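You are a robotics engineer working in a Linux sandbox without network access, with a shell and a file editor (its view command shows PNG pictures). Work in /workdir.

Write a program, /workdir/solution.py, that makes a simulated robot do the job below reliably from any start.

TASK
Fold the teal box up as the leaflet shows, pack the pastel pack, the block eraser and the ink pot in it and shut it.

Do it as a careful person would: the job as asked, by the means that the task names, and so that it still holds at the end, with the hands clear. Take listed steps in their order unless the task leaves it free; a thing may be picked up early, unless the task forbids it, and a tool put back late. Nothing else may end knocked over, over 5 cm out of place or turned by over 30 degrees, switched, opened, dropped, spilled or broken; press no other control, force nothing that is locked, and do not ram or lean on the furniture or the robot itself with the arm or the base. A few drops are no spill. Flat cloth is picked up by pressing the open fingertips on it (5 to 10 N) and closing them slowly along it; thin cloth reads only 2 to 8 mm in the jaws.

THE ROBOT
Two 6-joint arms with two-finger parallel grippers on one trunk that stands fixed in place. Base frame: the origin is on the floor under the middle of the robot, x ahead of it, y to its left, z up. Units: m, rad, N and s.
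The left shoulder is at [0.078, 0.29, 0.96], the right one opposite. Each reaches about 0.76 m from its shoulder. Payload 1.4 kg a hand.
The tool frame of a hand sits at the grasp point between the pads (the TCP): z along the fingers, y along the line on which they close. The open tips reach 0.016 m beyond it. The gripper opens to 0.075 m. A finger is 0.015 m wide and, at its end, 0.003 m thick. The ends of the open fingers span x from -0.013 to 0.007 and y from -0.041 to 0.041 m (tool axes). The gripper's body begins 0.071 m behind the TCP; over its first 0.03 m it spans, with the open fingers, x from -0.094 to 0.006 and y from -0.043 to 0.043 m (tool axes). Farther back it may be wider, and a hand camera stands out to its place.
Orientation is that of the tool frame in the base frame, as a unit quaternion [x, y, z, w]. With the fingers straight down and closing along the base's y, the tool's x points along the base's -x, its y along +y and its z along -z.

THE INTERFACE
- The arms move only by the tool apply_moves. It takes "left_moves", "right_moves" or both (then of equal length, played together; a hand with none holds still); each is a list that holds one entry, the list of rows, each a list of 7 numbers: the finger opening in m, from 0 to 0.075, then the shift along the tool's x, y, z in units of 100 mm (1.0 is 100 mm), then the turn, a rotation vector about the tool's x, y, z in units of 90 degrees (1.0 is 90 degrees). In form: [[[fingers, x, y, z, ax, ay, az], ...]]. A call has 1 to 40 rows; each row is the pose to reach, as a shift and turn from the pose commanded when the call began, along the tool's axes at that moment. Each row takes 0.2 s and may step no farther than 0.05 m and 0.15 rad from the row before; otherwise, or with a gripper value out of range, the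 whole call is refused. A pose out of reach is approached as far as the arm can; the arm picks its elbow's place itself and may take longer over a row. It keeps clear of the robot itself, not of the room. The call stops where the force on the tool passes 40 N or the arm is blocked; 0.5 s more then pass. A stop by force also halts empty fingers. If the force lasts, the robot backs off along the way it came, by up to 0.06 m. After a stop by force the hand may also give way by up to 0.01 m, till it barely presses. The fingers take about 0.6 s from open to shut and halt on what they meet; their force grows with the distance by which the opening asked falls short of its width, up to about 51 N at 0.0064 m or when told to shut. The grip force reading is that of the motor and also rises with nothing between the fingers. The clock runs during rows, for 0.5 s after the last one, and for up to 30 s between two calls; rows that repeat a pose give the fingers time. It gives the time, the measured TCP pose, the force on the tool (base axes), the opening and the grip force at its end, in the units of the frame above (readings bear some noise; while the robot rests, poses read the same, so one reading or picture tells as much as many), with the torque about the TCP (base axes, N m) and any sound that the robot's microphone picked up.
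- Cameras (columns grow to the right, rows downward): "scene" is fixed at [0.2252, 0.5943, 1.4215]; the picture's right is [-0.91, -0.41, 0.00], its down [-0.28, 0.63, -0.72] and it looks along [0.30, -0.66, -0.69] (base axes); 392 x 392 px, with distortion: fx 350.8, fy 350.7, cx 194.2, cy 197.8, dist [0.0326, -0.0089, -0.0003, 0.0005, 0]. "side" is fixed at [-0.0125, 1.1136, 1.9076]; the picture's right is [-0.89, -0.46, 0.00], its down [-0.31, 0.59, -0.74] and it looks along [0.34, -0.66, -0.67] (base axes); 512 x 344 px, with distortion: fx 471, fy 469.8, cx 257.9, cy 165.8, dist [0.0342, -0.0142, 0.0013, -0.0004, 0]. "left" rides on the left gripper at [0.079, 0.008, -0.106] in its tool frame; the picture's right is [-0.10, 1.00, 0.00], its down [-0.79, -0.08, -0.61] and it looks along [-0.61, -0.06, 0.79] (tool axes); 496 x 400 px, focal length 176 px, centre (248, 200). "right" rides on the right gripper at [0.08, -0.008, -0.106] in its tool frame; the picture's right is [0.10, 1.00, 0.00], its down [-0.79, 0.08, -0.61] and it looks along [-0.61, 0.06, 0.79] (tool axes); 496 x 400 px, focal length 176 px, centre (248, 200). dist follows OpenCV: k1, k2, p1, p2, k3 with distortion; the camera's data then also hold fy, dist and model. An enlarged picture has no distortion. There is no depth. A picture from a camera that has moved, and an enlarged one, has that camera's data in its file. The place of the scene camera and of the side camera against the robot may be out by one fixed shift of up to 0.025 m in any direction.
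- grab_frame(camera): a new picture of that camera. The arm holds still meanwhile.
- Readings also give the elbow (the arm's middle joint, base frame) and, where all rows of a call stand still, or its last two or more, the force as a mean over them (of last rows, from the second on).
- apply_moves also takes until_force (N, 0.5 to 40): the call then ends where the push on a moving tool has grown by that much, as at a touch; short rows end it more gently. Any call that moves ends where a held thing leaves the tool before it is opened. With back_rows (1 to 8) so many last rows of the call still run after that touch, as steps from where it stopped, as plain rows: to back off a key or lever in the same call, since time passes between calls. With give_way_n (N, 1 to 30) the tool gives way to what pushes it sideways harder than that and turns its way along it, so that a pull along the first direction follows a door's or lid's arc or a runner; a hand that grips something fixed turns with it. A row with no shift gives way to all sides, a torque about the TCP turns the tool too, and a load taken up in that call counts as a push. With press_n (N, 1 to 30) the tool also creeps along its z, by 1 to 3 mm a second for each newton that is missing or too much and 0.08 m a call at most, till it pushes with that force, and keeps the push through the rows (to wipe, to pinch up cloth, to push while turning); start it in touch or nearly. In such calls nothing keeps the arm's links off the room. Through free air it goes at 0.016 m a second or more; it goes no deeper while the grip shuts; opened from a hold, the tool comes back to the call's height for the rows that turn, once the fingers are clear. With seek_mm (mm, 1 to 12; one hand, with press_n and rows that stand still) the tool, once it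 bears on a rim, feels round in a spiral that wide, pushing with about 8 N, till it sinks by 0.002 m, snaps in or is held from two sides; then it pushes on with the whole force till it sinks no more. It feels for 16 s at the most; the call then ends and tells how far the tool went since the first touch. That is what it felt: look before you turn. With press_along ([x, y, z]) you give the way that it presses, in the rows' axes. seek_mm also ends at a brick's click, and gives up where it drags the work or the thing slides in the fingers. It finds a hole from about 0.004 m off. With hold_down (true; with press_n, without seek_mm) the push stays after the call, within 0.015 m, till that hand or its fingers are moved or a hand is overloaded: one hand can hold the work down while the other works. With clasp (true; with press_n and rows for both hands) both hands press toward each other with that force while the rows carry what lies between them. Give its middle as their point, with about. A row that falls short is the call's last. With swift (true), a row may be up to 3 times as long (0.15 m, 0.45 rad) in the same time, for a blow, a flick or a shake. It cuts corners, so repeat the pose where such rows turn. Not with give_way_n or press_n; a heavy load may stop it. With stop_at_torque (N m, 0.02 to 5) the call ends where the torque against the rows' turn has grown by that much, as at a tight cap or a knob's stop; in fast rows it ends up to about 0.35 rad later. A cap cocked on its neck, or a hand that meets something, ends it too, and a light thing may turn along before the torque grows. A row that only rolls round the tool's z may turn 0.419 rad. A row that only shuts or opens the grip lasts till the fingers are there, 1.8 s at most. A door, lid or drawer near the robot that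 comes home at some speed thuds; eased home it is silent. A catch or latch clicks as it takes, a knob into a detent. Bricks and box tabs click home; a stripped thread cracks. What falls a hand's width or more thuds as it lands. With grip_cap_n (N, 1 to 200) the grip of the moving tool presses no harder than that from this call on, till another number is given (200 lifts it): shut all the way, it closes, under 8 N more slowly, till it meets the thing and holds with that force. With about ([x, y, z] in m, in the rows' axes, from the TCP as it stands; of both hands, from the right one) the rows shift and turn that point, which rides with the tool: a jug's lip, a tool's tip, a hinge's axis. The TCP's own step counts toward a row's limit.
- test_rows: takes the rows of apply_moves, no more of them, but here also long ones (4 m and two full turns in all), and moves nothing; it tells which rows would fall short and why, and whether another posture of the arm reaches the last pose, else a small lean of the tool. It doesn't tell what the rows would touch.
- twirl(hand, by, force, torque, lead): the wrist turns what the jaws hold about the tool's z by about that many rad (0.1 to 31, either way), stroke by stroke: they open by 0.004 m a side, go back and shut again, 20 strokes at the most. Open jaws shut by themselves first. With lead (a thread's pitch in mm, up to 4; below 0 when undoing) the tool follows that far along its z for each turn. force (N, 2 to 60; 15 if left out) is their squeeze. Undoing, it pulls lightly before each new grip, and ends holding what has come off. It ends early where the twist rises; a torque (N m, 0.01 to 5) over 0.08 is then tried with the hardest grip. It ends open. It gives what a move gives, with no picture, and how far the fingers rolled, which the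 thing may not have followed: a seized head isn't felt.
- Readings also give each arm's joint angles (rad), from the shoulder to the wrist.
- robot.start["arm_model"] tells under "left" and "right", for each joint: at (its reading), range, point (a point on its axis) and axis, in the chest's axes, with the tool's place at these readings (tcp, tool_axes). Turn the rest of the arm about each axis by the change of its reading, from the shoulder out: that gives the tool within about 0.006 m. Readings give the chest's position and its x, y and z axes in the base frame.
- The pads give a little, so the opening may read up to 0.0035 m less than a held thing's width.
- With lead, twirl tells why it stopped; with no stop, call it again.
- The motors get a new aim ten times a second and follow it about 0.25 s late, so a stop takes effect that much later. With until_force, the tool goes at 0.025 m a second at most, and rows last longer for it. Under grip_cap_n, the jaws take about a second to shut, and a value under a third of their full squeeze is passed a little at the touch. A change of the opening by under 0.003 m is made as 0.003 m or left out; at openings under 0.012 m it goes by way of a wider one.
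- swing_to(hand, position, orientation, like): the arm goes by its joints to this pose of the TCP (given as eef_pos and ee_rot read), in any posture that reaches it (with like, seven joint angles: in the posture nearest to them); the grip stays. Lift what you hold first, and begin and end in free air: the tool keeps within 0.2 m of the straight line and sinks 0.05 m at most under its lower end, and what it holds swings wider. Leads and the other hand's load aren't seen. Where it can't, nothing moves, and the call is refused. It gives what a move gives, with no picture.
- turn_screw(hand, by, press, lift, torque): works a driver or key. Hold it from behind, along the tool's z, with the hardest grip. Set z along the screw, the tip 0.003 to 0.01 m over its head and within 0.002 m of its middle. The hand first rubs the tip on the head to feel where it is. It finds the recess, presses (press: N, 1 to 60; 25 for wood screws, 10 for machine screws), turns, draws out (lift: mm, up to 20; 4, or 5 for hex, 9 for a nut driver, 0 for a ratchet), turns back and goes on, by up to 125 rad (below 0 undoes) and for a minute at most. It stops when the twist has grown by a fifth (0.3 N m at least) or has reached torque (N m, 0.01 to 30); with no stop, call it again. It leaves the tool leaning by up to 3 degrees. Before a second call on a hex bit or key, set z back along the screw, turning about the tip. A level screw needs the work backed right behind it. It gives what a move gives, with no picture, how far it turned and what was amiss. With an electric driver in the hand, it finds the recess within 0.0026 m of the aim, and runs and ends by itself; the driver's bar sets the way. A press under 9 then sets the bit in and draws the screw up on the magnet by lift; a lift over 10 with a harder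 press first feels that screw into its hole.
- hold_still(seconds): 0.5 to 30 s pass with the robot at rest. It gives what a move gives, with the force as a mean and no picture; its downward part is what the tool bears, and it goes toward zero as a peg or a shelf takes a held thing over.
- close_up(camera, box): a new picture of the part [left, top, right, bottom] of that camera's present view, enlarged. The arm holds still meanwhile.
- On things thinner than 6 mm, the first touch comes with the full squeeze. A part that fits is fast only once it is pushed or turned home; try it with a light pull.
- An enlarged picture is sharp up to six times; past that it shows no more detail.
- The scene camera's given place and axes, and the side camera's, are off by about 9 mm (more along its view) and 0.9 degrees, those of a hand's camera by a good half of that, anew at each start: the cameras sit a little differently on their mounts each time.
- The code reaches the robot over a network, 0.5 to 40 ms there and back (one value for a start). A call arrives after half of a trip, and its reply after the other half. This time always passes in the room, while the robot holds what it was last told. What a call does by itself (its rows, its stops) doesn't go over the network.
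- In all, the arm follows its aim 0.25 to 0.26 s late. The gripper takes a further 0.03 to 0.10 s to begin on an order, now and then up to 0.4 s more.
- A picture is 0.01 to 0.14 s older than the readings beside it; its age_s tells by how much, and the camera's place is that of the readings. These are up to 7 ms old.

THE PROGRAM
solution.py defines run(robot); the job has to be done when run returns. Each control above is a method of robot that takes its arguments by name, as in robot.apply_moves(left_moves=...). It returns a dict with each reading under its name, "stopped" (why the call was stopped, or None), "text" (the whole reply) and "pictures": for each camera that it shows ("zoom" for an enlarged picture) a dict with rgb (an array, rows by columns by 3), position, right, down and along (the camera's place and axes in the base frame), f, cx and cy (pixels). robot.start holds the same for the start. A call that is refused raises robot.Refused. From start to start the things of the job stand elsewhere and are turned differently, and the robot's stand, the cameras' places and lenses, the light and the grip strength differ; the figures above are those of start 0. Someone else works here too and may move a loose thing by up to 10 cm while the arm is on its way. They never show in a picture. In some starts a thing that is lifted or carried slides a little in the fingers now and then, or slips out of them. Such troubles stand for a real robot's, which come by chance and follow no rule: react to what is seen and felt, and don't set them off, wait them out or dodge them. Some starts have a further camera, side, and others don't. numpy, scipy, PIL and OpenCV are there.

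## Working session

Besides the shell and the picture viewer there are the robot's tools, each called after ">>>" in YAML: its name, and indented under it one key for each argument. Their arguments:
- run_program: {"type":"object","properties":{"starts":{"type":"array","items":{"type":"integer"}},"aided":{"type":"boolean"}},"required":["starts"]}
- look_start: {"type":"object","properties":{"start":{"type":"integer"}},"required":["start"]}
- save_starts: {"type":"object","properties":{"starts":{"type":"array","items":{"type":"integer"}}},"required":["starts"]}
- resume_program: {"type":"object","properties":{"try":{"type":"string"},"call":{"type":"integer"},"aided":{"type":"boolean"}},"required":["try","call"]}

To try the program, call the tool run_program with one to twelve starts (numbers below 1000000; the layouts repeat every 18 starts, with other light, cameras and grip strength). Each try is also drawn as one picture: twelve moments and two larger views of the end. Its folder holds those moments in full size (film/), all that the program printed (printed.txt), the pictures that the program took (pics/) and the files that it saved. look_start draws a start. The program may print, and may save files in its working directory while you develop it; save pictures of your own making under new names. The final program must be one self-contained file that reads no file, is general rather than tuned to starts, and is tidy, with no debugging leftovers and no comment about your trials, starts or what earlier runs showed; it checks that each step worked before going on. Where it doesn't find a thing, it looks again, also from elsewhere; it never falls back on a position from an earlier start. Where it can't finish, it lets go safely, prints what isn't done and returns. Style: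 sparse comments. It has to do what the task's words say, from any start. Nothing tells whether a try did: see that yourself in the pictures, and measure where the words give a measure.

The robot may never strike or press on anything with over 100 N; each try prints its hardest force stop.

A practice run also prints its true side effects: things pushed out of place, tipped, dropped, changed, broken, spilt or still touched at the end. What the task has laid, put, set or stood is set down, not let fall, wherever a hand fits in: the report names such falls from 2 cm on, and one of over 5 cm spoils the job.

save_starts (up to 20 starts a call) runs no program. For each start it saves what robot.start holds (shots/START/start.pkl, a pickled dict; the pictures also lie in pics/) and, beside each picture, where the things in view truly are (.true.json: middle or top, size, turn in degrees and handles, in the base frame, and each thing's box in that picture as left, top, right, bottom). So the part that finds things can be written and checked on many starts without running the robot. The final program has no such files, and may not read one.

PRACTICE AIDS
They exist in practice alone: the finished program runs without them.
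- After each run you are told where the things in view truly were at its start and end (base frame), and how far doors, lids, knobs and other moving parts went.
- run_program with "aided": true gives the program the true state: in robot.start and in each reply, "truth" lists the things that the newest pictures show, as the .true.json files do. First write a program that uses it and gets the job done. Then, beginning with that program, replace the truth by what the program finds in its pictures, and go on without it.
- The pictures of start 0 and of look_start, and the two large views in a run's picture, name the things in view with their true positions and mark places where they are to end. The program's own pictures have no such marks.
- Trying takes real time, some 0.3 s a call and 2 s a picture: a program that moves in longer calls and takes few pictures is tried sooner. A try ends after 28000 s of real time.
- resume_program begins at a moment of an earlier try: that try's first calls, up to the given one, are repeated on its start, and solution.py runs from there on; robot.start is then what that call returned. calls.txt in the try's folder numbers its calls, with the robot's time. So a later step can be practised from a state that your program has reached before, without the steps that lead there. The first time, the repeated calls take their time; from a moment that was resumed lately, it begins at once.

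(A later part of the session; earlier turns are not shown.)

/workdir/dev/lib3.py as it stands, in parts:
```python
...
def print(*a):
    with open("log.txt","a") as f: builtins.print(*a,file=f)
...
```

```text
start 363: the program ran to its end; ended at 1055 s after 495 calls; force stops 0; side effects: none; picture: runs/086_start363/film.png
truly, at the start (base frame, m): teal box middle [0.388, 0.128, 0.741], turned -123.0 degrees; pastel pack middle [0.601, -0.08, 0.75], turned 126.0 degrees; teal box inside top [0.39, 0.127, 0.743], turned -123.0 degrees; block eraser middle [0.405, -0.102, 0.748], turned 88.0 degrees; ink pot middle [0.501, -0.127, 0.755], turned 72.0 degrees; teal box right back ear middle [0.392, -0.021, 0.741], turned to 0.0 degrees (shut 90.0, open 0.0); teal box right side middle [0.321, 0.025, 0.741], turned to 0.0 degrees (shut 90.0, open 0.0); teal box wall top middle [0.296, 0.189, 0.741], turned to 0.0 degrees (shut 90.0, open 0.0); teal box front wall middle [0.317, 0.175, 0.741], turned to 0.0 degrees (shut 90.0, open 0.0); teal box inner wall middle [0.275, 0.202, 0.741], turned to 0.0 degrees (shut 90.0, open 0.0); teal box right lid wing middle [0.468, -0.059, 0.741], turned to 0.0 degrees (shut 90.0, open 0.0); teal box right front ear middle [0.247, 0.074, 0.741], turned to 0.0 degrees (shut 90.0, open 0.0); teal box left front ear middle [0.382, 0.279, 0.741], turned to -0.0 degrees (shut 90.0, open 0.0); teal box left side middle [0.456, 0.231, 0.741], turned to -0.0 degrees (shut 90.0, open 0.0); teal box back wall middle [0.46, 0.081, 0.742], turned to 0.0 degrees (shut 90.0, open 0.0); teal box lid middle [0.527, 0.037, 0.741], turned to -0.0 degrees (shut 90.0, open 0.0)
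truly, at the end (base frame, m): teal box middle [0.357, 0.097, 0.741], turned -93.0 degrees; pastel pack middle [0.354, 0.045, 0.751], turned 87.0 degrees; teal box inside top [0.359, 0.097, 0.743], turned -93.0 degrees; block eraser middle [0.342, 0.101, 0.751], turned 72.0 degrees; ink pot middle [0.35, 0.138, 0.758], turned 72.0 degrees; folded red t-shirt middle [0.445, 0.42, 0.771], turned -89.0 degrees; folded red t-shirt middle [0.455, 0.425, 0.75], turned -91.0 degrees; teal box left lid wing middle [0.366, 0.194, 0.77], turned to 90.4 degrees (shut 90.0, open 0.0); teal box left side middle [0.362, 0.199, 0.763], turned to 89.3 degrees (shut 90.0, open 0.0); teal box left front ear middle [0.3, 0.174, 0.763], turned to 89.5 degrees (shut 90.0, open 0.0); teal box left back ear middle [0.422, 0.171, 0.763], turned to 89.3 degrees (shut 90.0, open 0.0); teal box wall top middle [0.296, 0.1, 0.785], turned to 89.7 degrees (shut 90.0, open 0.0); teal box lid flap middle [0.304, 0.1, 0.769], turned to 87.4 degrees (shut 90.0, open 0.0); teal box lid middle [0.364, 0.097, 0.786], turned to 91.9 degrees (shut 90.0, open 0.0); teal box front wall middle [0.293, 0.1, 0.763], turned to 89.3 degrees (shut 90.0, open 0.0); teal box inner wall middle [0.3, 0.1, 0.763], turned to 89.4 degrees (shut 90.0, open 0.0)
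truly, parts that move: teal box right back ear turns from 90 (shut) to 0 (open) degrees: 0 at the start, -3.1 to 146.5 on the way, 89.3 at the end; teal box right side turns from 90 (shut) to 0 (open) degrees: 0 at the start, 0 to 135.9 on the way, 90 at the end; teal box wall top turns from 90 (shut) to 0 (open) degrees: 0 at the start, 0 to 97.5 on the way, 89.7 at the end; teal box front wall turns from 90 (shut) to 0 (open) degrees: 0 at the start, 0 to 91.6 on the way, 89.3 at the end; teal box inner wall turns from 90 (shut) to 0 (open) degrees: 0 at the start, 0 to 110.4 on the way, 89.4 at the end; teal box right lid wing turns from 90 (shut) to 0 (open) degrees: 0 at the start, 0 to 172 on the way, 103.1 at the end; teal box right front ear turns from 90 (shut) to 0 (open) degrees: 0 at the start, -3.1 to 146.7 on the way, 89.5 at the end; teal box left front ear turns from 90 (shut) to 0 (open) degrees: -0 at the start, -0 to 144.6 on the way, 89.5 at the end
Setback while trying to pack the things: no hand reaches.
The box is folded, packed and shut.

start 364: the program ran to its end; ended at 1052 s after 525 calls; force stops 0; side effects: none; picture: runs/086_start364/film.png
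truly, at the start (base frame, m): teal box middle [0.5, 0.12, 0.741], turned -74.0 degrees; pastel pack middle [0.429, -0.11, 0.748], turned -114.0 degrees; teal box inside top [0.501, 0.12, 0.743], turned -74.0 degrees; block eraser middle [0.705, -0.044, 0.748], turned -92.0 degrees; ink pot middle [0.622, -0.057, 0.755], turned -64.0 degrees; teal box inner wall middle [0.37, 0.083, 0.741], turned to 0.0 degrees (shut 90.0, open 0.0); teal box left front ear middle [0.382, 0.214, 0.741], turned to -0.0 degrees (shut 90.0, open 0.0); teal box wall top middle [0.393, 0.09, 0.741], turned to -0.0 degrees (shut 90.0, open 0.0); teal box front wall middle [0.417, 0.096, 0.741], turned to -0.0 degrees (shut 90.0, open 0.0); teal box right front ear middle [0.448, -0.023, 0.741], turned to -0.0 degrees (shut 90.0, open 0.0); teal box left side middle [0.466, 0.238, 0.741], turned to 0.0 degrees (shut 90.0, open 0.0); teal box right side middle [0.533, 0.001, 0.741], turned to 0.0 degrees (shut 90.0, open 0.0); teal box left back ear middle [0.548, 0.261, 0.741], turned to 0.0 degrees (shut 90.0, open 0.0); teal box back wall middle [0.582, 0.143, 0.741], turned to -0.0 degrees (shut 90.0, open 0.0); teal box right back ear middle [0.615, 0.024, 0.741], turned to 0.0 degrees (shut 90.0, open 0.0); folded red t-shirt middle [0.545, 0.42, 0.771], turned -89.0 degrees
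truly, at the end (base frame, m): teal box middle [0.388, 0.114, 0.741], turned -91.0 degrees; pastel pack middle [0.377, 0.054, 0.751], turned -91.0 degrees; teal box inside top [0.39, 0.114, 0.743], turned -91.0 degrees; block eraser middle [0.38, 0.108, 0.751], turned -75.0 degrees; ink pot middle [0.387, 0.175, 0.758], turned -1.0 degrees; teal box left lid wing middle [0.394, 0.211, 0.77], turned to 89.9 degrees (shut 90.0, open 0.0); teal box left side middle [0.39, 0.216, 0.763], turned to 89.3 degrees (shut 90.0, open 0.0); teal box left front ear middle [0.329, 0.19, 0.763], turned to 89.5 degrees (shut 90.0, open 0.0); folded red t-shirt middle [0.545, 0.42, 0.771], turned -89.0 degrees; teal box left back ear middle [0.451, 0.19, 0.763], turned to 89.3 degrees (shut 90.0, open 0.0); teal box wall top middle [0.327, 0.115, 0.785], turned to 87.6 degrees (shut 90.0, open 0.0); teal box lid flap middle [0.335, 0.115, 0.77], turned to 87.3 degrees (shut 90.0, open 0.0); folded red t-shirt middle [0.555, 0.424, 0.75], turned -91.0 degrees; teal box front wall middle [0.324, 0.116, 0.763], turned to 89.3 degrees (shut 90.0, open 0.0); teal box inner wall middle [0.331, 0.115, 0.764], turned to 91.4 degrees (shut 90.0, open 0.0); teal box lid middle [0.395, 0.114, 0.786], turned to 91.9 degrees (shut 90.0, open 0.0)
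truly, parts that move: teal box inner wall turns from 90 (shut) to 0 (open) degrees: 0 at the start, 0 to 111 on the way, 91.4 at the end; teal box left front ear turns from 90 (shut) to 0 (open) degrees: -0 at the start, -0.9 to 143.7 on the way, 89.5 at the end; teal box wall top turns from 90 (shut) to 0 (open) degrees: -0 at the start, -0 to 97.7 on the way, 87.6 at the end; teal box front wall turns from 90 (shut) to 0 (open) degrees: -0 at the start, -0.1 to 91.5 on the way, 89.3 at the end; teal box right front ear turns from 90 (shut) to 0 (open) degrees: -0 at the start, -4.4 to 146 on the way, 89.5 at the end; teal box left side turns from 90 (shut) to 0 (open) degrees: 0 at the start, 0 to 134.6 on the way, 89.3 at the end; teal box right side turns from 90 (shut) to 0 (open) degrees: 0 at the start, 0 to 136.5 on the way, 89.7 at the end; teal box left back ear turns from 90 (shut) to 0 (open) degrees: 0 at the start, -0.9 to 142.5 on the way, 89.3 at the end
Setback while trying to fold in the right wing: a move was cut short.
The box is folded, packed and shut.

start 365: the program ran to its end; ended at 1110 s after 542 calls; force stops 0; side effects: none; picture: runs/086_start365/film.png
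truly, at the start (base frame, m): teal box middle [0.379, 0.107, 0.741], turned -84.0 degrees; pastel pack middle [0.395, -0.077, 0.748], turned 130.0 degrees; teal box inside top [0.381, 0.108, 0.743], turned -84.0 degrees; block eraser middle [0.549, -0.085, 0.748], turned 147.0 degrees; ink pot middle [0.652, -0.001, 0.755], turned 108.0 degrees; teal box left side middle [0.365, 0.23, 0.741], turned to 0.0 degrees (shut 90.0, open 0.0); teal box front wall middle [0.294, 0.098, 0.741], turned to -0.0 degrees (shut 90.0, open 0.0); teal box left front ear middle [0.278, 0.22, 0.741], turned to -0.0 degrees (shut 90.0, open 0.0); teal box back wall middle [0.464, 0.117, 0.741], turned to -0.0 degrees (shut 90.0, open 0.0); teal box wall top middle [0.269, 0.095, 0.741], turned to -0.0 degrees (shut 90.0, open 0.0); teal box left back ear middle [0.45, 0.239, 0.741], turned to 0.0 degrees (shut 90.0, open 0.0); teal box inner wall middle [0.245, 0.093, 0.741], turned to -0.0 degrees (shut 90.0, open 0.0); teal box right front ear middle [0.305, -0.024, 0.741], turned to -0.0 degrees (shut 90.0, open 0.0); teal box right side middle [0.392, -0.015, 0.741], turned to 0.0 degrees (shut 90.0, open 0.0); teal box lid middle [0.544, 0.125, 0.741], turned to -0.0 degrees (shut 90.0, open 0.0); teal box left lid wing middle [0.535, 0.238, 0.741], turned to 0.0 degrees (shut 90.0, open 0.0)
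truly, at the end (base frame, m): teal box middle [0.349, 0.101, 0.741], turned -87.0 degrees; pastel pack middle [0.348, 0.05, 0.751], turned 93.0 degrees; teal box inside top [0.351, 0.101, 0.743], turned -87.0 degrees; block eraser middle [0.344, 0.107, 0.751], turned 138.0 degrees; ink pot middle [0.319, 0.161, 0.758], turned 93.0 degrees; teal box left lid wing middle [0.348, 0.198, 0.769], turned to 90.7 degrees (shut 90.0, open 0.0); teal box left side middle [0.344, 0.203, 0.763], turned to 89.0 degrees (shut 90.0, open 0.0); teal box left front ear middle [0.285, 0.173, 0.763], turned to 89.5 degrees (shut 90.0, open 0.0); folded red t-shirt middle [0.495, 0.47, 0.771], turned -89.0 degrees; teal box left back ear middle [0.406, 0.182, 0.763], turned to 89.4 degrees (shut 90.0, open 0.0); folded red t-shirt middle [0.505, 0.474, 0.75], turned -91.0 degrees; teal box wall top middle [0.288, 0.098, 0.785], turned to 87.5 degrees (shut 90.0, open 0.0); teal box lid middle [0.355, 0.102, 0.785], turned to 91.3 degrees (shut 90.0, open 0.0); teal box lid flap middle [0.296, 0.099, 0.767], turned to 88.5 degrees (shut 90.0, open 0.0); teal box inner wall middle [0.292, 0.099, 0.764], turned to 91.6 degrees (shut 90.0, open 0.0); teal box front wall middle [0.285, 0.098, 0.763], turned to 89.3 degrees (shut 90.0, open 0.0)
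truly, parts that move: teal box left side turns from 90 (shut) to 0 (open) degrees: 0 at the start, 0 to 135.5 on the way, 89 at the end; teal box front wall turns from 90 (shut) to 0 (open) degrees: -0 at the start, -0 to 91.5 on the way, 89.3 at the end; teal box left front ear turns from 90 (shut) to 0 (open) degrees: -0 at the start, -2.3 to 149.2 on the way, 89.5 at the end; teal box back wall turns from 90 (shut) to 0 (open) degrees: -0 at the start, -0.4 to 90.6 on the way, 88.6 at the end; teal box wall top turns from 90 (shut) to 0 (open) degrees: -0 at the start, -0 to 97.8 on the way, 87.5 at the end; teal box left back ear turns from 90 (shut) to 0 (open) degrees: 0 at the start, -2.3 to 148.1 on the way, 89.4 at the end; teal box inner wall turns from 90 (shut) to 0 (open) degrees: -0 at the start, -0 to 110.7 on the way, 91.6 at the end; teal box right front ear turns from 90 (shut) to 0 (open) degrees: -0 at the start, -3.4 to 145.5 on the way, 89.5 at the end
The box is folded, packed and shut.

start 366: the program ran to its end; ended at 941 s after 462 calls; force stops 0; side effects: none; picture: runs/086_start366/film.png
truly, at the start (base frame, m): teal box middle [0.417, 0.035, 0.741], turned -59.0 degrees; pastel pack middle [0.273, -0.193, 0.748], turned 177.0 degrees; teal box inside top [0.419, 0.035, 0.743], turned -59.0 degrees; block eraser middle [0.384, -0.196, 0.748], turned 89.0 degrees; ink pot middle [0.57, -0.221, 0.755], turned 40.0 degrees; teal box left front ear middle [0.279, 0.095, 0.741], turned to -0.0 degrees (shut 90.0, open 0.0); teal box wall top middle [0.322, -0.022, 0.741], turned to -0.0 degrees (shut 90.0, open 0.0); teal box inner wall middle [0.301, -0.035, 0.741], turned to 0.0 degrees (shut 90.0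, open 0.0); teal box front wall middle [0.343, -0.009, 0.741], turned to -0.0 degrees (shut 90.0, open 0.0); teal box left side middle [0.354, 0.14, 0.741], turned to 0.0 degrees (shut 90.0, open 0.0); teal box right front ear middle [0.405, -0.116, 0.741], turned to -0.0 degrees (shut 90.0, open 0.0); teal box left back ear middle [0.427, 0.184, 0.741], turned to 0.0 degrees (shut 90.0, open 0.0); teal box back wall middle [0.491, 0.079, 0.741], turned to -0.0 degrees (shut 90.0, open 0.0); teal box right side middle [0.48, -0.071, 0.741], turned to 0.0 degrees (shut 90.0, open 0.0); folded red t-shirt middle [0.395, 0.32, 0.771], turned -89.0 degrees; teal box right back ear middle [0.553, -0.027, 0.741], turned to 0.0 degrees (shut 90.0, open 0.0)
truly, at the end (base frame, m): teal box middle [0.366, 0.094, 0.741], turned -89.0 degrees; pastel pack middle [0.366, 0.044, 0.751], turned 92.0 degrees; teal box inside top [0.367, 0.094, 0.743], turned -89.0 degrees; block eraser middle [0.351, 0.097, 0.751], turned 91.0 degrees; ink pot middle [0.361, 0.14, 0.758], turned 92.0 degrees; folded red t-shirt middle [0.395, 0.32, 0.771], turned -89.0 degrees; folded red t-shirt middle [0.405, 0.324, 0.75], turned -91.0 degrees; teal box left lid wing middle [0.368, 0.191, 0.769], turned to 91.1 degrees (shut 90.0, open 0.0); teal box left side middle [0.363, 0.196, 0.763], turned to 89.8 degrees (shut 90.0, open 0.0); teal box left front ear middle [0.303, 0.167, 0.763], turned to 89.5 degrees (shut 90.0, open 0.0); painting t-shirt middle [0.467, 0.574, 0.766], its own corners (two of the hem, then the upper outer ends) [[0.485, 0.566, 0.741], [0.451, 0.625, 0.741], [0.429, 0.661, 0.745], [0.533, 0.501, 0.741]], the middle of its top edge [0.467, 0.689, 0.741], 24% lying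 open; teal box left back ear middle [0.425, 0.173, 0.763], turned to 89.3 degrees (shut 90.0, open 0.0); teal box wall top middle [0.305, 0.093, 0.785], turned to 85.2 degrees (shut 90.0, open 0.0); teal box lid middle [0.373, 0.094, 0.785], turned to 92.2 degrees (shut 90.0, open 0.0); teal box lid flap middle [0.313, 0.093, 0.769], turned to 87.1 degrees (shut 90.0, open 0.0); teal box inner wall middle [0.308, 0.093, 0.764], turned to 93.8 degrees (shut 90.0, open 0.0)
truly, parts that move: teal box left front ear turns from 90 (shut) to 0 (open) degrees: -0 at the start, -2.5 to 145.8 on the way, 89.5 at the end; teal box wall top turns from 90 (shut) to 0 (open) degrees: -0 at the start, -0 to 93 on the way, 85.2 at the end; teal box inner wall turns from 90 (shut) to 0 (open) degrees: 0 at the start, 0 to 109.9 on the way, 93.8 at the end; teal box front wall turns from 90 (shut) to 0 (open) degrees: -0 at the start, -0 to 91.4 on the way, 89.3 at the end; teal box left side turns from 90 (shut) to 0 (open) degrees: 0 at the start, 0 to 135.6 on the way, 89.8 at the end; teal box right front ear turns from 90 (shut) to 0 (open) degrees: -0 at the start, -2.4 to 144.6 on the way, 89.5 at the end; teal box left back ear turns from 90 (shut) to 0 (open) degrees: 0 at the start, -2.5 to 147.8 on the way, 89.3 at the end; teal box back wall turns from 90 (shut) to 0 (open) degrees: -0 at the start, -0.7 to 90.6 on the way, 87 at the end
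The box is folded, packed and shut.

start 367: the program ran to its end; ended at 944 s after 460 calls; force stops 0; side effects: none; picture: runs/086_start367/film.png
truly, at the start (base frame, m): teal box middle [0.362, 0.113, 0.741], turned -115.0 degrees; pastel pack middle [0.26, -0.142, 0.748], turned 105.0 degrees; teal box inside top [0.364, 0.112, 0.743], turned -115.0 degrees; block eraser middle [0.543, -0.132, 0.748], turned 146.0 degrees; ink pot middle [0.404, -0.105, 0.755], turned 149.0 degrees; teal box front wall middle [0.285, 0.149, 0.741], turned to -0.0 degrees (shut 90.0, open 0.0); teal box wall top middle [0.262, 0.159, 0.741], turned to -0.0 degrees (shut 90.0, open 0.0); teal box inner wall middle [0.24, 0.17, 0.741], turned to 0.0 degrees (shut 90.0, open 0.0); teal box right front ear middle [0.231, 0.038, 0.741], turned to -0.0 degrees (shut 90.0, open 0.0); teal box left front ear middle [0.334, 0.261, 0.741], turned to -0.0 degrees (shut 90.0, open 0.0); teal box right side middle [0.31, 0.001, 0.741], turned to 0.0 degrees (shut 90.0, open 0.0); teal box left side middle [0.414, 0.224, 0.741], turned to 0.0 degrees (shut 90.0, open 0.0); teal box back wall middle [0.44, 0.077, 0.741], turned to -0.0 degrees (shut 90.0, open 0.0); teal box right back ear middle [0.388, -0.035, 0.741], turned to 0.0 degrees (shut 90.0, open 0.0); teal box left back ear middle [0.491, 0.188, 0.741], turned to 0.0 degrees (shut 90.0, open 0.0); teal box lid middle [0.513, 0.043, 0.741], turned to -0.0 degrees (shut 90.0, open 0.0)
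truly, at the end (base frame, m): teal box middle [0.363, 0.104, 0.741], turned -89.0 degrees; pastel pack middle [0.357, 0.054, 0.751], turned 91.0 degrees; teal box inside top [0.365, 0.104, 0.743], turned -89.0 degrees; block eraser middle [0.364, 0.108, 0.751], turned 106.0 degrees; ink pot middle [0.349, 0.158, 0.758], turned -179.0 degrees; folded red t-shirt middle [0.395, 0.42, 0.771], turned -89.0 degrees; folded red t-shirt middle [0.405, 0.424, 0.75], turned -91.0 degrees; teal box left lid wing middle [0.365, 0.201, 0.772], turned to 90.9 degrees (shut 90.0, open 0.0); teal box left side middle [0.361, 0.206, 0.763], turned to 89.2 degrees (shut 90.0, open 0.0); teal box left front ear middle [0.301, 0.177, 0.763], turned to 89.5 degrees (shut 90.0, open 0.0); teal box left back ear middle [0.422, 0.183, 0.763], turned to 89.3 degrees (shut 90.0, open 0.0); teal box wall top middle [0.302, 0.103, 0.785], turned to 83.4 degrees (shut 90.0, open 0.0); teal box lid flap middle [0.311, 0.103, 0.774], turned to 88.8 degrees (shut 90.0, open 0.0); teal box lid middle [0.371, 0.104, 0.788], turned to 89.9 degrees (shut 90.0, open 0.0); teal box inner wall middle [0.306, 0.103, 0.764], turned to 95.6 degrees (shut 90.0, open 0.0); teal box front wall middle [0.299, 0.103, 0.763], turned to 89.3 degrees (shut 90.0, open 0.0)
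truly, parts that move: teal box front wall turns from 90 (shut) to 0 (open) degrees: -0 at the start, -0 to 91.5 on the way, 89.3 at the end; teal box wall top turns from 90 (shut) to 0 (open) degrees: -0 at the start, -0 to 90.8 on the way, 83.4 at the end; teal box inner wall turns from 90 (shut) to 0 (open) degrees: 0 at the start, 0 to 110.9 on the way, 95.6 at the end; teal box right front ear turns from 90 (shut) to 0 (open) degrees: -0 at the start, -4.7 to 144.8 on the way, 89.5 at the end; teal box left front ear turns from 90 (shut) to 0 (open) degrees: -0 at the start, -0.9 to 145.1 on the way, 89.5 at the end; teal box right side turns from 90 (shut) to 0 (open) degrees: 0 at the start, 0 to 136.6 on the way, 89 at the end; teal box left side turns from 90 (shut) to 0 (open) degrees: 0 at the start, 0 to 134.7 on the way, 89.2 at the end; teal box back wall turns from 90 (shut) to 0 (open) degrees: -0 at the start, -0.7 to 90.6 on the way, 86.8 at the end
The box is folded, packed and shut.

start 368: the program ran to its end; ended at 999 s after 511 calls; force stops 0; side effects: none; picture: runs/086_start368/film.png
truly, at the start (base frame, m): teal box middle [0.493, 0.111, 0.742], turned 109.0 degrees; pastel pack middle [0.267, -0.105, 0.748], turned -75.0 degrees; teal box inside top [0.491, 0.11, 0.743], turned 109.0 degrees; block eraser middle [0.416, -0.108, 0.748], turned -75.0 degrees; ink pot middle [0.491, -0.092, 0.755], turned -27.0 degrees; teal box right back ear middle [0.372, 0.199, 0.742], turned to 0.0 degrees (shut 90.0, open 0.0); teal box right lid wing middle [0.296, 0.161, 0.742], turned to 0.0 degrees (shut 90.0, open 0.0); teal box left lid wing middle [0.37, -0.052, 0.742], turned to 0.0 degrees (shut 90.0,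 open 0.0); teal box right side middle [0.452, 0.227, 0.742], turned to -0.0 degrees (shut 90.0, open 0.0); teal box back wall middle [0.412, 0.082, 0.742], turned to -0.0 degrees (shut 90.0, open 0.0); teal box lid middle [0.336, 0.056, 0.742], turned to 0.1 degrees (shut 90.0, open 0.0); teal box lid flap middle [0.264, 0.031, 0.742], turned to -0.0 degrees (shut 90.0, open 0.0); teal box left back ear middle [0.453, -0.033, 0.742], turned to 0.0 degrees (shut 90.0, open 0.0); teal box right front ear middle [0.535, 0.256, 0.742], turned to -0.0 degrees (shut 90.0, open 0.0); folded red t-shirt middle [0.395, 0.42, 0.771], turned -89.0 degrees; teal box front wall middle [0.574, 0.139, 0.742], turned to -0.1 degrees (shut 90.0, open 0.0)
truly, at the end (base frame, m): teal box middle [0.356, 0.105, 0.741], turned -89.0 degrees; pastel pack middle [0.354, 0.062, 0.751], turned 1.0 degrees; teal box inside top [0.358, 0.105, 0.743], turned -89.0 degrees; block eraser middle [0.359, 0.129, 0.751], turned -88.0 degrees; ink pot middle [0.349, 0.164, 0.758], turned 0.0 degrees; folded red t-shirt middle [0.395, 0.42, 0.771], turned -89.0 degrees; folded red t-shirt middle [0.405, 0.425, 0.75], turned -91.0 degrees; teal box left lid wing middle [0.358, 0.202, 0.77], turned to 90.8 degrees (shut 90.0, open 0.0); teal box left side middle [0.354, 0.207, 0.763], turned to 89.6 degrees (shut 90.0, open 0.0); teal box left front ear middle [0.293, 0.178, 0.763], turned to 89.5 degrees (shut 90.0, open 0.0); teal box left back ear middle [0.415, 0.184, 0.763], turned to 89.3 degrees (shut 90.0, open 0.0); teal box wall top middle [0.295, 0.104, 0.785], turned to 88.3 degrees (shut 90.0, open 0.0); teal box lid middle [0.363, 0.106, 0.785], turned to 92.1 degrees (shut 90.0, open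 0.0); teal box lid flap middle [0.303, 0.104, 0.769], turned to 87.2 degrees (shut 90.0, open 0.0); teal box front wall middle [0.292, 0.104, 0.763], turned to 89.3 degrees (shut 90.0, open 0.0); teal box inner wall middle [0.299, 0.104, 0.764], turned to 90.7 degrees (shut 90.0, open 0.0)
truly, parts that move: teal box right back ear turns from 90 (shut) to 0 (open) degrees: 0 at the start, -3 to 147.5 on the way, 89.3 at the end; teal box right lid wing turns from 90 (shut) to 0 (open) degrees: 0 at the start, 0 to 158.8 on the way, 94.7 at the end; teal box left lid wing turns from 90 (shut) to 0 (open) degrees: 0 at the start, 0 to 157 on the way, 90.8 at the end; teal box right side turns from 90 (shut) to 0 (open) degrees: -0 at the start, -0 to 135.9 on the way, 89.1 at the end; teal box back wall turns from 90 (shut) to 0 (open) degrees: -0 at the start, -0.7 to 90.6 on the way, 87 at the end; teal box lid turns from 90 (shut) to 0 (open) degrees: 0.1 at the start, -0.5 to 92.1 on the way, 92.1 at the end; teal box lid flap turns from 90 (shut) to 0 (open) degrees: -0 at the start, -0 to 116.1 on the way, 87.2 at the end; teal box left back ear turns from 90 (shut) to 0 (open) degrees: 0 at the start, -1.9 to 147.8 on the way, 89.3 at the end
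Setback while trying to fold in the right wing: a move was cut short.
The box is folded, packed and shut.

start 369: the program ran to its end; ended at 1186 s after 568 calls; force stops 0; side effects: none; picture: runs/086_start369/film.png
truly, at the start (base frame, m): teal box middle [0.346, -0.006, 0.741], turned -104.0 degrees; pastel pack middle [0.305, -0.228, 0.748], turned -155.0 degrees; teal box inside top [0.348, -0.007, 0.743], turned -104.0 degrees; block eraser middle [0.383, -0.197, 0.748], turned -40.0 degrees; ink pot middle [0.463, -0.232, 0.755], turned -175.0 degrees; teal box front wall middle [0.263, 0.014, 0.741], turned to -0.0 degrees (shut 90.0, open 0.0); teal box wall top middle [0.239, 0.02, 0.741], turned to -0.0 degrees (shut 90.0, open 0.0); teal box inner wall middle [0.215, 0.026, 0.741], turned to -0.0 degrees (shut 90.0, open 0.0); teal box left front ear middle [0.29, 0.134, 0.741], turned to -0.0 degrees (shut 90.0, open 0.0); teal box left side middle [0.376, 0.113, 0.741], turned to 0.0 degrees (shut 90.0, open 0.0); teal box right front ear middle [0.231, -0.105, 0.741], turned to -0.0 degrees (shut 90.0, open 0.0); teal box back wall middle [0.429, -0.027, 0.741], turned to -0.0 degrees (shut 90.0, open 0.0); teal box right side middle [0.317, -0.126, 0.741], turned to 0.0 degrees (shut 90.0, open 0.0); teal box left back ear middle [0.458, 0.093, 0.741], turned to 0.0 degrees (shut 90.0, open 0.0); teal box right back ear middle [0.399, -0.146, 0.741], turned to 0.0 degrees (shut 90.0, open 0.0); teal box lid middle [0.508, -0.046, 0.741], turned to -0.0 degrees (shut 90.0, open 0.0)
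truly, at the end (base frame, m): teal box middle [0.377, 0.094, 0.741], turned -88.0 degrees; pastel pack middle [0.379, 0.047, 0.751], turned 92.0 degrees; teal box inside top [0.379, 0.094, 0.743], turned -88.0 degrees; block eraser middle [0.378, 0.109, 0.751], turned -119.0 degrees; ink pot middle [0.373, 0.161, 0.758], turned -88.0 degrees; folded red t-shirt middle [0.445, 0.32, 0.771], turned -89.0 degrees; folded red t-shirt middle [0.455, 0.324, 0.75], turned -91.0 degrees; teal box left side middle [0.374, 0.196, 0.763], turned to 89.2 degrees (shut 90.0, open 0.0); teal box left lid wing middle [0.378, 0.191, 0.769], turned to 90.6 degrees (shut 90.0, open 0.0); teal box left front ear middle [0.314, 0.167, 0.763], turned to 89.5 degrees (shut 90.0, open 0.0); teal box left back ear middle [0.436, 0.174, 0.763], turned to 89.3 degrees (shut 90.0, open 0.0); painting t-shirt middle [0.517, 0.574, 0.766], its own corners (two of the hem, then the upper outer ends) [[0.535, 0.566, 0.741], [0.501, 0.625, 0.741], [0.479, 0.661, 0.745], [0.583, 0.501, 0.741]], the middle of its top edge [0.517, 0.689, 0.741], 24% lying open; teal box wall top middle [0.316, 0.092, 0.785], turned to 86.2 degrees (shut 90.0, open 0.0); teal box lid middle [0.385, 0.095, 0.785], turned to 92.7 degrees (shut 90.0, open 0.0); teal box lid flap middle [0.325, 0.093, 0.768], turned to 86.7 degrees (shut 90.0, open 0.0); teal box inner wall middle [0.32, 0.092, 0.764], turned to 92.8 degrees (shut 90.0, open 0.0)
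truly, parts that move: teal box front wall turns from 90 (shut) to 0 (open) degrees: -0 at the start, -0 to 91.4 on the way, 89.3 at the end; teal box wall top turns from 90 (shut) to 0 (open) degrees: -0 at the start, -0 to 97.4 on the way, 86.2 at the end; teal box inner wall turns from 90 (shut) to 0 (open) degrees: -0 at the start, -0 to 110.7 on the way, 92.8 at the end; teal box left front ear turns from 90 (shut) to 0 (open) degrees: -0 at the start, -0 to 146.4 on the way, 89.5 at the end; teal box left side turns from 90 (shut) to 0 (open) degrees: 0 at the start, 0 to 133.8 on the way, 89.2 at the end; teal box right front ear turns from 90 (shut) to 0 (open) degrees: -0 at the start, -1.4 to 144.4 on the way, 89.5 at the end; teal box back wall turns from 90 (shut) to 0 (open) degrees: -0 at the start, -0.5 to 90.6 on the way, 87 at the end; teal box right side turns from 90 (shut) to 0 (open) degrees: 0 at the start, 0 to 135 on the way, 89.3 at the end
Setback while trying to fold in the left wing: a move was cut short.
Setback while trying to fold in the left wing: a move was cut short.
The box is folded, packed and shut.

start 370: the program ran to its end; ended at 1027 s after 512 calls; force stops 0; side effects: none; picture: runs/086_start370/film.png
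truly, at the start (base frame, m): teal box middle [0.465, 0.128, 0.741], turned -80.0 degrees; pastel pack middle [0.355, -0.076, 0.748], turned 88.0 degrees; teal box inside top [0.467, 0.128, 0.743], turned -80.0 degrees; block eraser middle [0.487, -0.122, 0.748], turned 38.0 degrees; ink pot middle [0.608, -0.138, 0.755], turned -144.0 degrees; teal box inner wall middle [0.332, 0.105, 0.741], turned to 0.0 degrees (shut 90.0, open 0.0); teal box wall top middle [0.356, 0.109, 0.741], turned to -0.0 degrees (shut 90.0, open 0.0); teal box front wall middle [0.381, 0.113, 0.741], turned to -0.0 degrees (shut 90.0, open 0.0); teal box left front ear middle [0.358, 0.234, 0.741], turned to -0.0 degrees (shut 90.0, open 0.0); teal box right front ear middle [0.4, -0.008, 0.741], turned to -0.0 degrees (shut 90.0, open 0.0); teal box left side middle [0.444, 0.249, 0.741], turned to 0.0 degrees (shut 90.0, open 0.0); teal box right side middle [0.487, 0.007, 0.741], turned to 0.0 degrees (shut 90.0, open 0.0); teal box back wall middle [0.55, 0.143, 0.741], turned to -0.0 degrees (shut 90.0, open 0.0); teal box left back ear middle [0.528, 0.264, 0.741], turned to 0.0 degrees (shut 90.0, open 0.0); teal box right back ear middle [0.57, 0.022, 0.741], turned to 0.0 degrees (shut 90.0, open 0.0); teal box lid middle [0.629, 0.157, 0.741], turned to -0.0 degrees (shut 90.0, open 0.0)
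truly, at the end (base frame, m): teal box middle [0.351, 0.112, 0.741], turned -89.0 degrees; pastel pack middle [0.35, 0.064, 0.751], turned 91.0 degrees; teal box inside top [0.353, 0.112, 0.743], turned -89.0 degrees; block eraser middle [0.343, 0.123, 0.751], turned -104.0 degrees; ink pot middle [0.345, 0.167, 0.758], turned -103.0 degrees; teal box left lid wing middle [0.352, 0.209, 0.772], turned to 89.9 degrees (shut 90.0, open 0.0); teal box left side middle [0.348, 0.214, 0.763], turned to 89.3 degrees (shut 90.0, open 0.0); teal box left front ear middle [0.288, 0.185, 0.763], turned to 89.5 degrees (shut 90.0, open 0.0); folded red t-shirt middle [0.495, 0.421, 0.771], turned -89.0 degrees; folded red t-shirt middle [0.505, 0.425, 0.75], turned -91.0 degrees; teal box left back ear middle [0.41, 0.191, 0.763], turned to 89.3 degrees (shut 90.0, open 0.0); teal box wall top middle [0.29, 0.11, 0.785], turned to 84.9 degrees (shut 90.0, open 0.0); teal box lid flap middle [0.298, 0.111, 0.773], turned to 88.4 degrees (shut 90.0, open 0.0); teal box lid middle [0.358, 0.112, 0.787], turned to 90.4 degrees (shut 90.0, open 0.0); teal box inner wall middle [0.294, 0.11, 0.764], turned to 94.1 degrees (shut 90.0, open 0.0); teal box front wall middle [0.286, 0.11, 0.763], turned to 89.3 degrees (shut 90.0, open 0.0)
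truly, parts that move: teal box inner wall turns from 90 (shut) to 0 (open) degrees: 0 at the start, 0 to 110.7 on the way, 94.1 at the end; teal box wall top turns from 90 (shut) to 0 (open) degrees: -0 at the start, -0 to 93.6 on the way, 84.9 at the end; teal box front wall turns from 90 (shut) to 0 (open) degrees: -0 at the start, -0 to 91.5 on the way, 89.3 at the end; teal box left front ear turns from 90 (shut) to 0 (open) degrees: -0 at the start, -0 to 144.8 on the way, 89.5 at the end; teal box right front ear turns from 90 (shut) to 0 (open) degrees: -0 at the start, -1.8 to 146.5 on the way, 89.5 at the end; teal box left side turns from 90 (shut) to 0 (open) degrees: 0 at the start, 0 to 132.8 on the way, 89.3 at the end; teal box right side turns from 90 (shut) to 0 (open) degrees: 0 at the start, 0 to 135.2 on the way, 88.9 at the end; teal box back wall turns from 90 (shut) to 0 (open) degrees: -0 at the start, -0.5 to 90.6 on the way, 86.8 at the end
Setback while trying to fold up the right side: a move was cut short.
Setback while trying to fold in the left wing: a move was cut short.
The box is folded, packed and shut.

start 371: the program ran to its end; ended at 974 s after 457 calls; force stops 0; side effects: none; picture: runs/086_start371/film.png
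truly, at the start (base frame, m): teal box middle [0.314, 0.078, 0.741], turned -88.0 degrees; pastel pack middle [0.311, -0.136, 0.748], turned -70.0 degrees; teal box inside top [0.316, 0.078, 0.743], turned -88.0 degrees; block eraser middle [0.223, -0.132, 0.748], turned -16.0 degrees; ink pot middle [0.503, -0.103, 0.755], turned -67.0 degrees; teal box front wall middle [0.228, 0.075, 0.741], turned to -0.0 degrees (shut 90.0, open 0.0); teal box wall top middle [0.204, 0.075, 0.741], turned to -0.0 degrees (shut 90.0, open 0.0); teal box right side middle [0.318, -0.045, 0.741], turned to 0.0 degrees (shut 90.0, open 0.0); teal box inner wall middle [0.179, 0.074, 0.741], turned to -0.0 degrees (shut 90.0, open 0.0); teal box right front ear middle [0.23, -0.048, 0.741], turned to -0.0 degrees (shut 90.0, open 0.0); teal box right back ear middle [0.403, -0.042, 0.741], turned to 0.0 degrees (shut 90.0, open 0.0); teal box left front ear middle [0.222, 0.198, 0.741], turned to -0.0 degrees (shut 90.0, open 0.0); teal box left side middle [0.31, 0.201, 0.741], turned to 0.0 degrees (shut 90.0, open 0.0); teal box back wall middle [0.4, 0.081, 0.741], turned to -0.0 degrees (shut 90.0, open 0.0); teal box left back ear middle [0.395, 0.204, 0.741], turned to 0.0 degrees (shut 90.0, open 0.0); teal box right lid wing middle [0.487, -0.029, 0.741], turned to 0.0 degrees (shut 90.0, open 0.0)
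truly, at the end (base frame, m): teal box middle [0.374, 0.102, 0.741], turned -89.0 degrees; pastel pack middle [0.368, 0.053, 0.751], turned -89.0 degrees; teal box inside top [0.375, 0.102, 0.743], turned -89.0 degrees; block eraser middle [0.361, 0.109, 0.751], turned -104.0 degrees; ink pot middle [0.381, 0.155, 0.758], turned -15.0 degrees; folded red t-shirt middle [0.395, 0.42, 0.771], turned -89.0 degrees; folded red t-shirt middle [0.405, 0.424, 0.75], turned -91.0 degrees; teal box left lid wing middle [0.377, 0.199, 0.77], turned to 90.5 degrees (shut 90.0, open 0.0); teal box left side middle [0.372, 0.204, 0.763], turned to 89.0 degrees (shut 90.0, open 0.0); teal box left front ear middle [0.312, 0.176, 0.763], turned to 89.5 degrees (shut 90.0, open 0.0); teal box left back ear middle [0.434, 0.18, 0.763], turned to 89.3 degrees (shut 90.0, open 0.0); teal box wall top middle [0.313, 0.101, 0.785], turned to 84.8 degrees (shut 90.0, open 0.0); teal box lid flap middle [0.321, 0.101, 0.771], turned to 87.7 degrees (shut 90.0, open 0.0); teal box lid middle [0.381, 0.102, 0.786], turned to 91.5 degrees (shut 90.0, open 0.0); teal box inner wall middle [0.316, 0.101, 0.764], turned to 94.2 degrees (shut 90.0, open 0.0); teal box front wall middle [0.309, 0.101, 0.763], turned to 89.3 degrees (shut 90.0, open 0.0)
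truly, parts that move: teal box front wall turns from 90 (shut) to 0 (open) degrees: -0 at the start, -0 to 91.5 on the way, 89.3 at the end; teal box wall top turns from 90 (shut) to 0 (open) degrees: -0 at the start, -0 to 95.4 on the way, 84.8 at the end; teal box right side turns from 90 (shut) to 0 (open) degrees: 0 at the start, 0 to 136 on the way, 88.9 at the end; teal box inner wall turns from 90 (shut) to 0 (open) degrees: -0 at the start, -0 to 110.8 on the way, 94.2 at the end; teal box right front ear turns from 90 (shut) to 0 (open) degrees: -0 at the start, -3.4 to 145.5 on the way, 89.5 at the end; teal box right back ear turns from 90 (shut) to 0 (open) degrees: 0 at the start, -3.4 to 144.9 on the way, 89.3 at the end; teal box left front ear turns from 90 (shut) to 0 (open) degrees: -0 at the start, -1.6 to 144 on the way, 89.5 at the end; teal box left side turns from 90 (shut) to 0 (open) degrees: 0 at the start, 0 to 135.1 on the way, 89 at the end
The box is folded, packed and shut.
```

View /workdir/runs/086_start360/film.png

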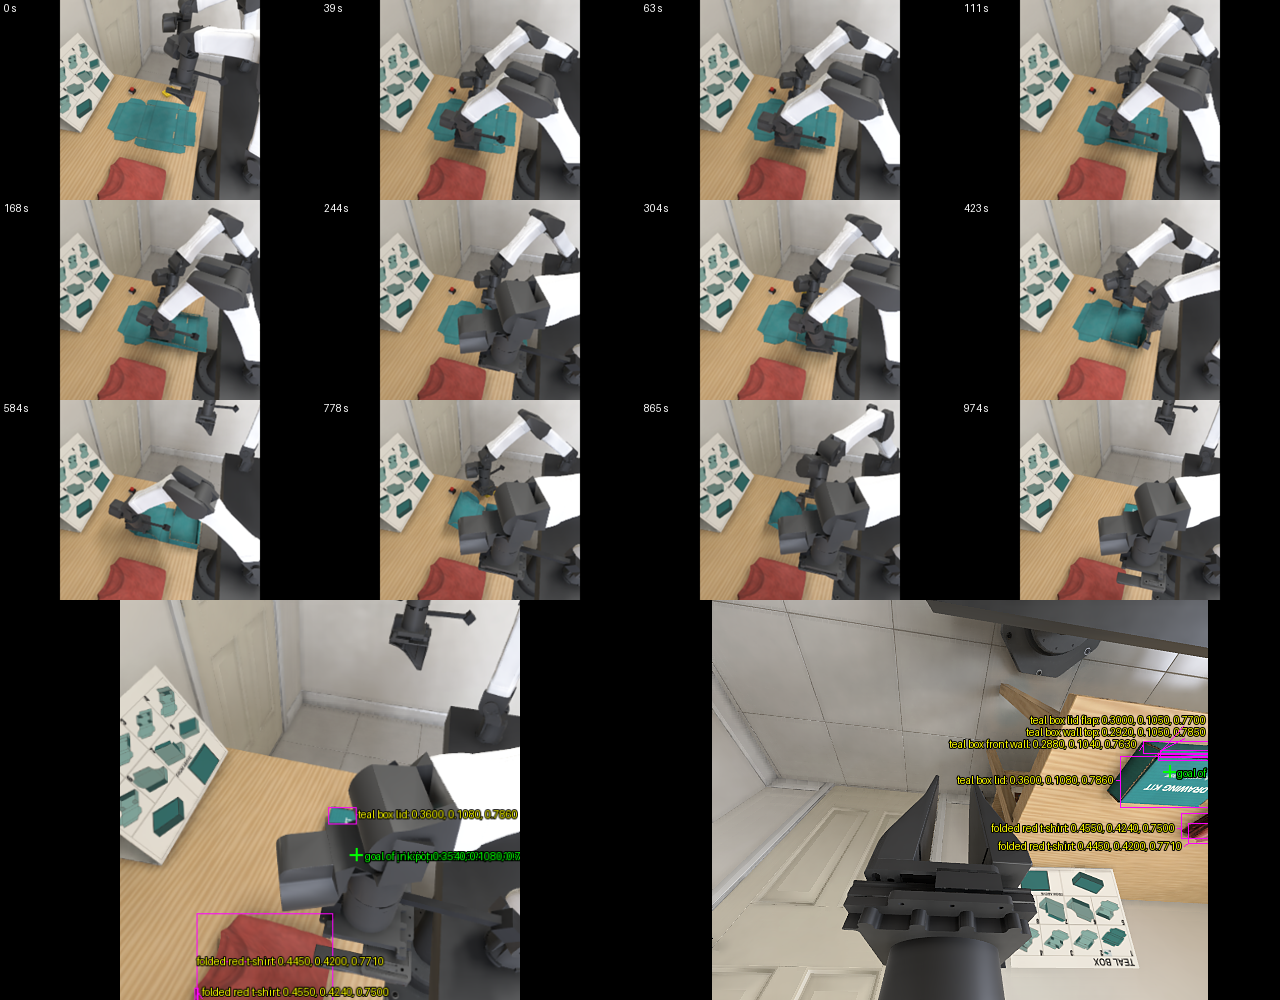

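```bash
cd /workdir; for d in runs/07[89]_start* runs/08[34]_start*; do printf "%s " ${d#runs/}; sed -n '/^MARK 07/,/^MARK 09/p' $d/log.txt | grep -E ' over |look .*W' | grep -o -E '[LR]W [0-9]+(\([0-9]+\))?' | awk '{ if ($2 ~ /\(/) { split($2, a, /[()]/); if (a[2] > 60) printf "%s ", $1$2 } else if ($2 > 60) printf "%s ", $1$2 }'; grep 'MARK end' $d/log.txt | grep -o -E "'[LR]W': [0-9]+" | tr -d "' " | tr '\n' ' '; echo; done | cut -c1-170
```

```text
078_start120 LW147 LW91 RW151 LW93(91) RW91(94) RW94 LW:90 RW:93 
078_start121 LW154 LW94 RW166 RW103 RW:103 LW:92 
078_start122 LW70 LW156 LW98 RW149 RW98 LW:91 RW:97 
078_start123 LW151 LW94 RW149 RW88(90) RW90 RW:90 LW:91 
078_start124 LW147 LW90 LW93(90) LW93(90) RW150 RW95 LW:90 RW:95 
078_start125 LW147 LW89(92) LW92 RW153 RW93 RW:93 LW:90 
078_start126 LW152 LW94 LW96(94) RW158 LW97(94) RW96 RW:96 LW:90 
078_start127 LW147 LW92 RW154 RW89(93) RW93 RW:93 LW:90 
078_start128 LW148 LW92 RW157 RW93(96) RW96 LW:91 RW:96 
078_start129 LW151 LW89(92) LW92 LW95(92) RW75 LW95(92) LW95(92) RW161 LW95(92) RW97 RW:97 LW:91 
078_start130 LW151 LW94 RW156 LW97(94) RW95 RW:95 LW:90 
078_start131 LW152 LW94 RW157 RW94 RW:94 LW:90 
079_start132 LW148 LW91 RW157 RW92(95) RW95 LW:90 RW:95 
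079_start133 LW148 LW91 RW152 RW89(93) RW93 RW:93 LW:90 
079_start134 LW150 LW92 RW149 RW89(92) RW92 RW:91 LW:90 
079_start135 LW147 LW90 RW162 LW94(90) RW99 LW:90 RW:99 
079_start136 LW152 LW94 RW151 RW93(96) RW96 RW:96 LW:90 
079_start137 LW150 LW93 LW95(93) RW144 LW95(93) RW89 RW147 LW95(93) RW93 LW:91 RW:93 
079_start138 LW153 LW94 RW156 LW98(94) RW95 LW:90 RW:95 
079_start139 LW154 LW92(95) LW95 RW159 RW98 RW:97 LW:90 
079_start140 LW150 LW92 RW161 RW97 LW:90 RW:97 
079_start141 LW151 LW91(94) LW94 LW91(94) LW96(94) RW155 LW96(94) RW96 RW:96 LW:91 
079_start142 LW149 LW93 RW160 RW98 LW:91 RW:97 
079_start143 LW146 LW90 LW92(90) RW153 RW89(93) RW93 LW:90 RW:92 
083_start192 LW148 LW91 LW94(91) RW152 LW93(91) RW94 LW:90 RW:93 
083_start210 LW147 LW90 LW94(90) LW94(90) LW94(90) LW96(90) LW96(90) RW152 LW97(90) RW96 LW:90 RW:96 
083_start228 LW152 LW95 RW150 RW91 LW:91 RW:91 
083_start246 LW155 LW97 LW100(97) LW100(97) LW100(97) LW100(97) RW157 LW100(97) RW97 LW:91 RW:96 
083_start264 LW153 LW94 RW147 RW87(90) RW90 RW150 RW91(94) RW94 LW:90 RW:94 
083_start282 LW150 LW92 LW95(92) LW95(92) RW149 LW95(92) RW91 LW:90 RW:90 
084_start204 LW148 LW92 RW158 RW93(96) RW96 LW:91 RW:96 
084_start222 LW148 LW93 LW97(93) LW96(93) RW154 LW97(93) RW96 LW:91 RW:96 
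084_start246 LW150 LW92 LW95(92) LW94(92) RW152 RW89(93) RW93 LW:91 RW:93 
084_start300 LW162 LW100 LW103(100) RW150 LW103(100) RW92 LW:91 RW:92 
084_start318 LW150 LW92 LW95(92) RW146 LW95(92) RW87(90) RW90 RW141 LW95(92) RW86(90) RW90 LW95(92) LW:90 RW:90 
084_start336 
```

```bash
cd /workdir && awk '$2 > 640 && $2 < 900' runs/086_start360/calls.txt | awk '{printf "%s:%s:%s ", $1, $2, substr($4,1,1)}'; echo; ls runs/086_start360/pics/*.png | tail -22 | xargs -n1 basename | tr '\n' ' '; grep -l -i 'let fall' runs/*/printed.txt 2>/dev/null | head; grep -h -E '>> .*(left the tool|thud)' runs/07[89]*/log.txt runs/08[34]*/log.txt | sed -E 's/^ +>> [0-9]+ //' | cut -c1-90 | sort | uniq -c | sort -rn | head
```

```text
326:652.1:h 327:654.3:a 328:654.3:g 329:655.7:g 330:661.1:a 331:665.2:a 332:666.0:a 333:666.0:g 334:669.2:a 335:672.4:a 336:673.1:a 337:673.2:g 338:675.1:a 339:678.8:a 340:682.2:a 341:694.7:h 342:696.6:a 343:698.4:a 344:698.4:g 345:705.5:a 346:709.4:a 347:710.3:a 348:710.4:g 349:712.5:a 350:714.6:a 351:715.4:a 352:716.9:a 353:718.6:a 354:719.4:a 355:720.7:a 356:733.2:h 357:735.4:a 358:737.5:a 359:737.6:g 360:743.0:s 361:747.6:a 362:748.3:a 363:748.3:g 364:750.7:a 365:752.5:a 366:754.0:a 367:755.8:a 368:755.8:g 369:763.9:a 370:764.6:s 371:768.3:a 372:769.0:a 373:769.0:g 374:772.2:a 375:773.7:a 376:777.7:a 377:782.3:a 378:782.3:g 379:784.1:a 380:784.9:a 381:787.2:a 382:789.2:a 383:790.9:a 384:792.9:a 385:792.9:g 386:802.2:a 387:802.9:a 388:802.9:g 389:806.4:a 390:808.0:a 391:812.1:a 392:820.1:a 393:820.1:g 394:821.3:a 395:822.0:a 396:824.5:a 397:826.2:a 398:828.0:a 399:830.3:a 400:830.4:g 401:836.9:a 402:837.6:a 403:837.6:g 404:840.6:a 405:841.4:a 406:842.1:a 407:842.8:a 408:844.8:a 409:848.5:a 410:855.1:a 411:855.1:g 412:856.0:a 413:856.7:a 414:859.1:a 415:861.4:a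 416:863.2:a 417:865.3:a 418:865.4:g 419:868.4:a 420:869.3:a 421:869.4:g 422:871.4:a 423:872.1:a 424:872.9:a 425:873.6:a 426:875.6:a 427:879.3:a 428:882.1:a 429:883.0:a 430:884.5:a 431:886.2:a 432:888.0:a 433:888.0:g 434:889.1:s 435:889.9:s 436:891.7:a 437:896.5:a 
373_left.png 374_right.png 379_right.png 383_left.png 391_left.png 395_left.png 407_left.png 411_left.png 416_left.png 421_right.png 427_right.png 434_right.png 437_right.png 443_right.png 450_right.png 453_right.png 461_right.png 469_right.png 472_right.png 484_right.png 491_right.png 521_left.png      31 stopped in row 8 (left hand): the held thing left the tool; the commanded pose is now the 
     18 stopped in row 1 (left hand): the held thing left the tool; the commanded pose is now the 
     11 stopped in row 6 (left hand): the held thing left the tool; the commanded pose is now the 
      7 stopped in row 7 (left hand): the held thing left the tool; the commanded pose is now the 
      7 stopped in row 5 (left hand): the held thing left the tool; the commanded pose is now the 
      7 stopped in row 4 (left hand): the held thing left the tool; the commanded pose is now the 
      2 stopped in row 9 (right hand): the held thing left the tool; the commanded pose is now the
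      2 stopped in row 8 (right hand): the held thing left the tool; the commanded pose is now the
      2 stopped in row 5 (right hand): the held thing left the tool; the commanded pose is now the
      1 stopped in row 3 (left hand): the held thing left the tool; the commanded pose is now the 
```

```bash
cd /workdir && python3 - <<'EOF'
import cv2, numpy as np
d='runs/086_start360/pics/'
ims=[cv2.imread(d+n+'_right.png') for n in ('453','461','469')]
cv2.imwrite('tmp/v360.png', np.hstack([cv2.resize(i[20:330,90:400],None,fx=1.3,fy=1.3,interpolation=cv2.INTER_CUBIC) for i in ims]))
EOF
```

```text
(no output)
```

View /workdir/tmp/v360.png

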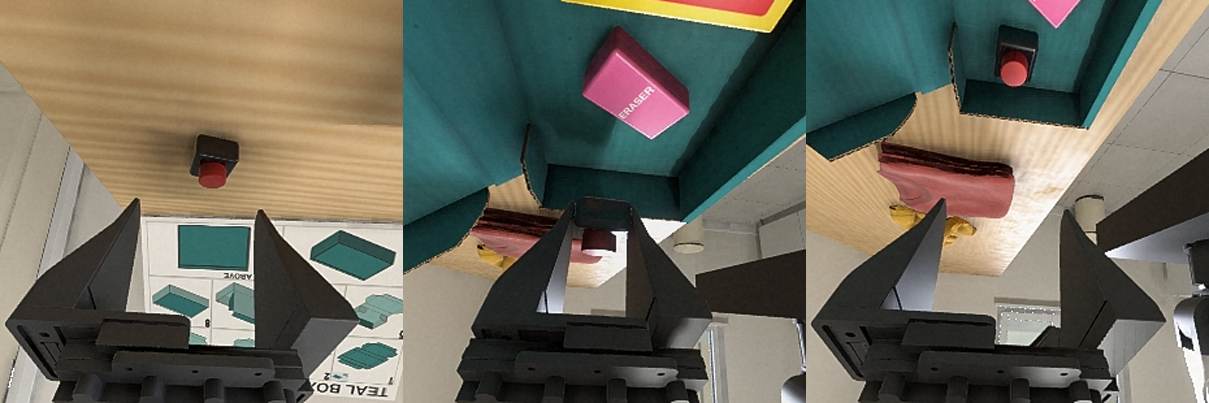

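```bash
cd /workdir && cat > solution.py <<'EOF'
def run(robot):
    s = robot.start
    print(s.get('t'), s.get('stopped'), s.get('right_eef_pos'), s.get('right_opening'), s.get('right_finger_force'), s.get('right_force'))
    print([l for l in s['text'].split('\n') if l.startswith(('stopped', 'heard'))])
    print([(t['name'], t['centre'], t.get('tilt')) for t in s.get('truth', []) if t['name'] == 'ink pot'])
EOF
```

```text
(no output)
```

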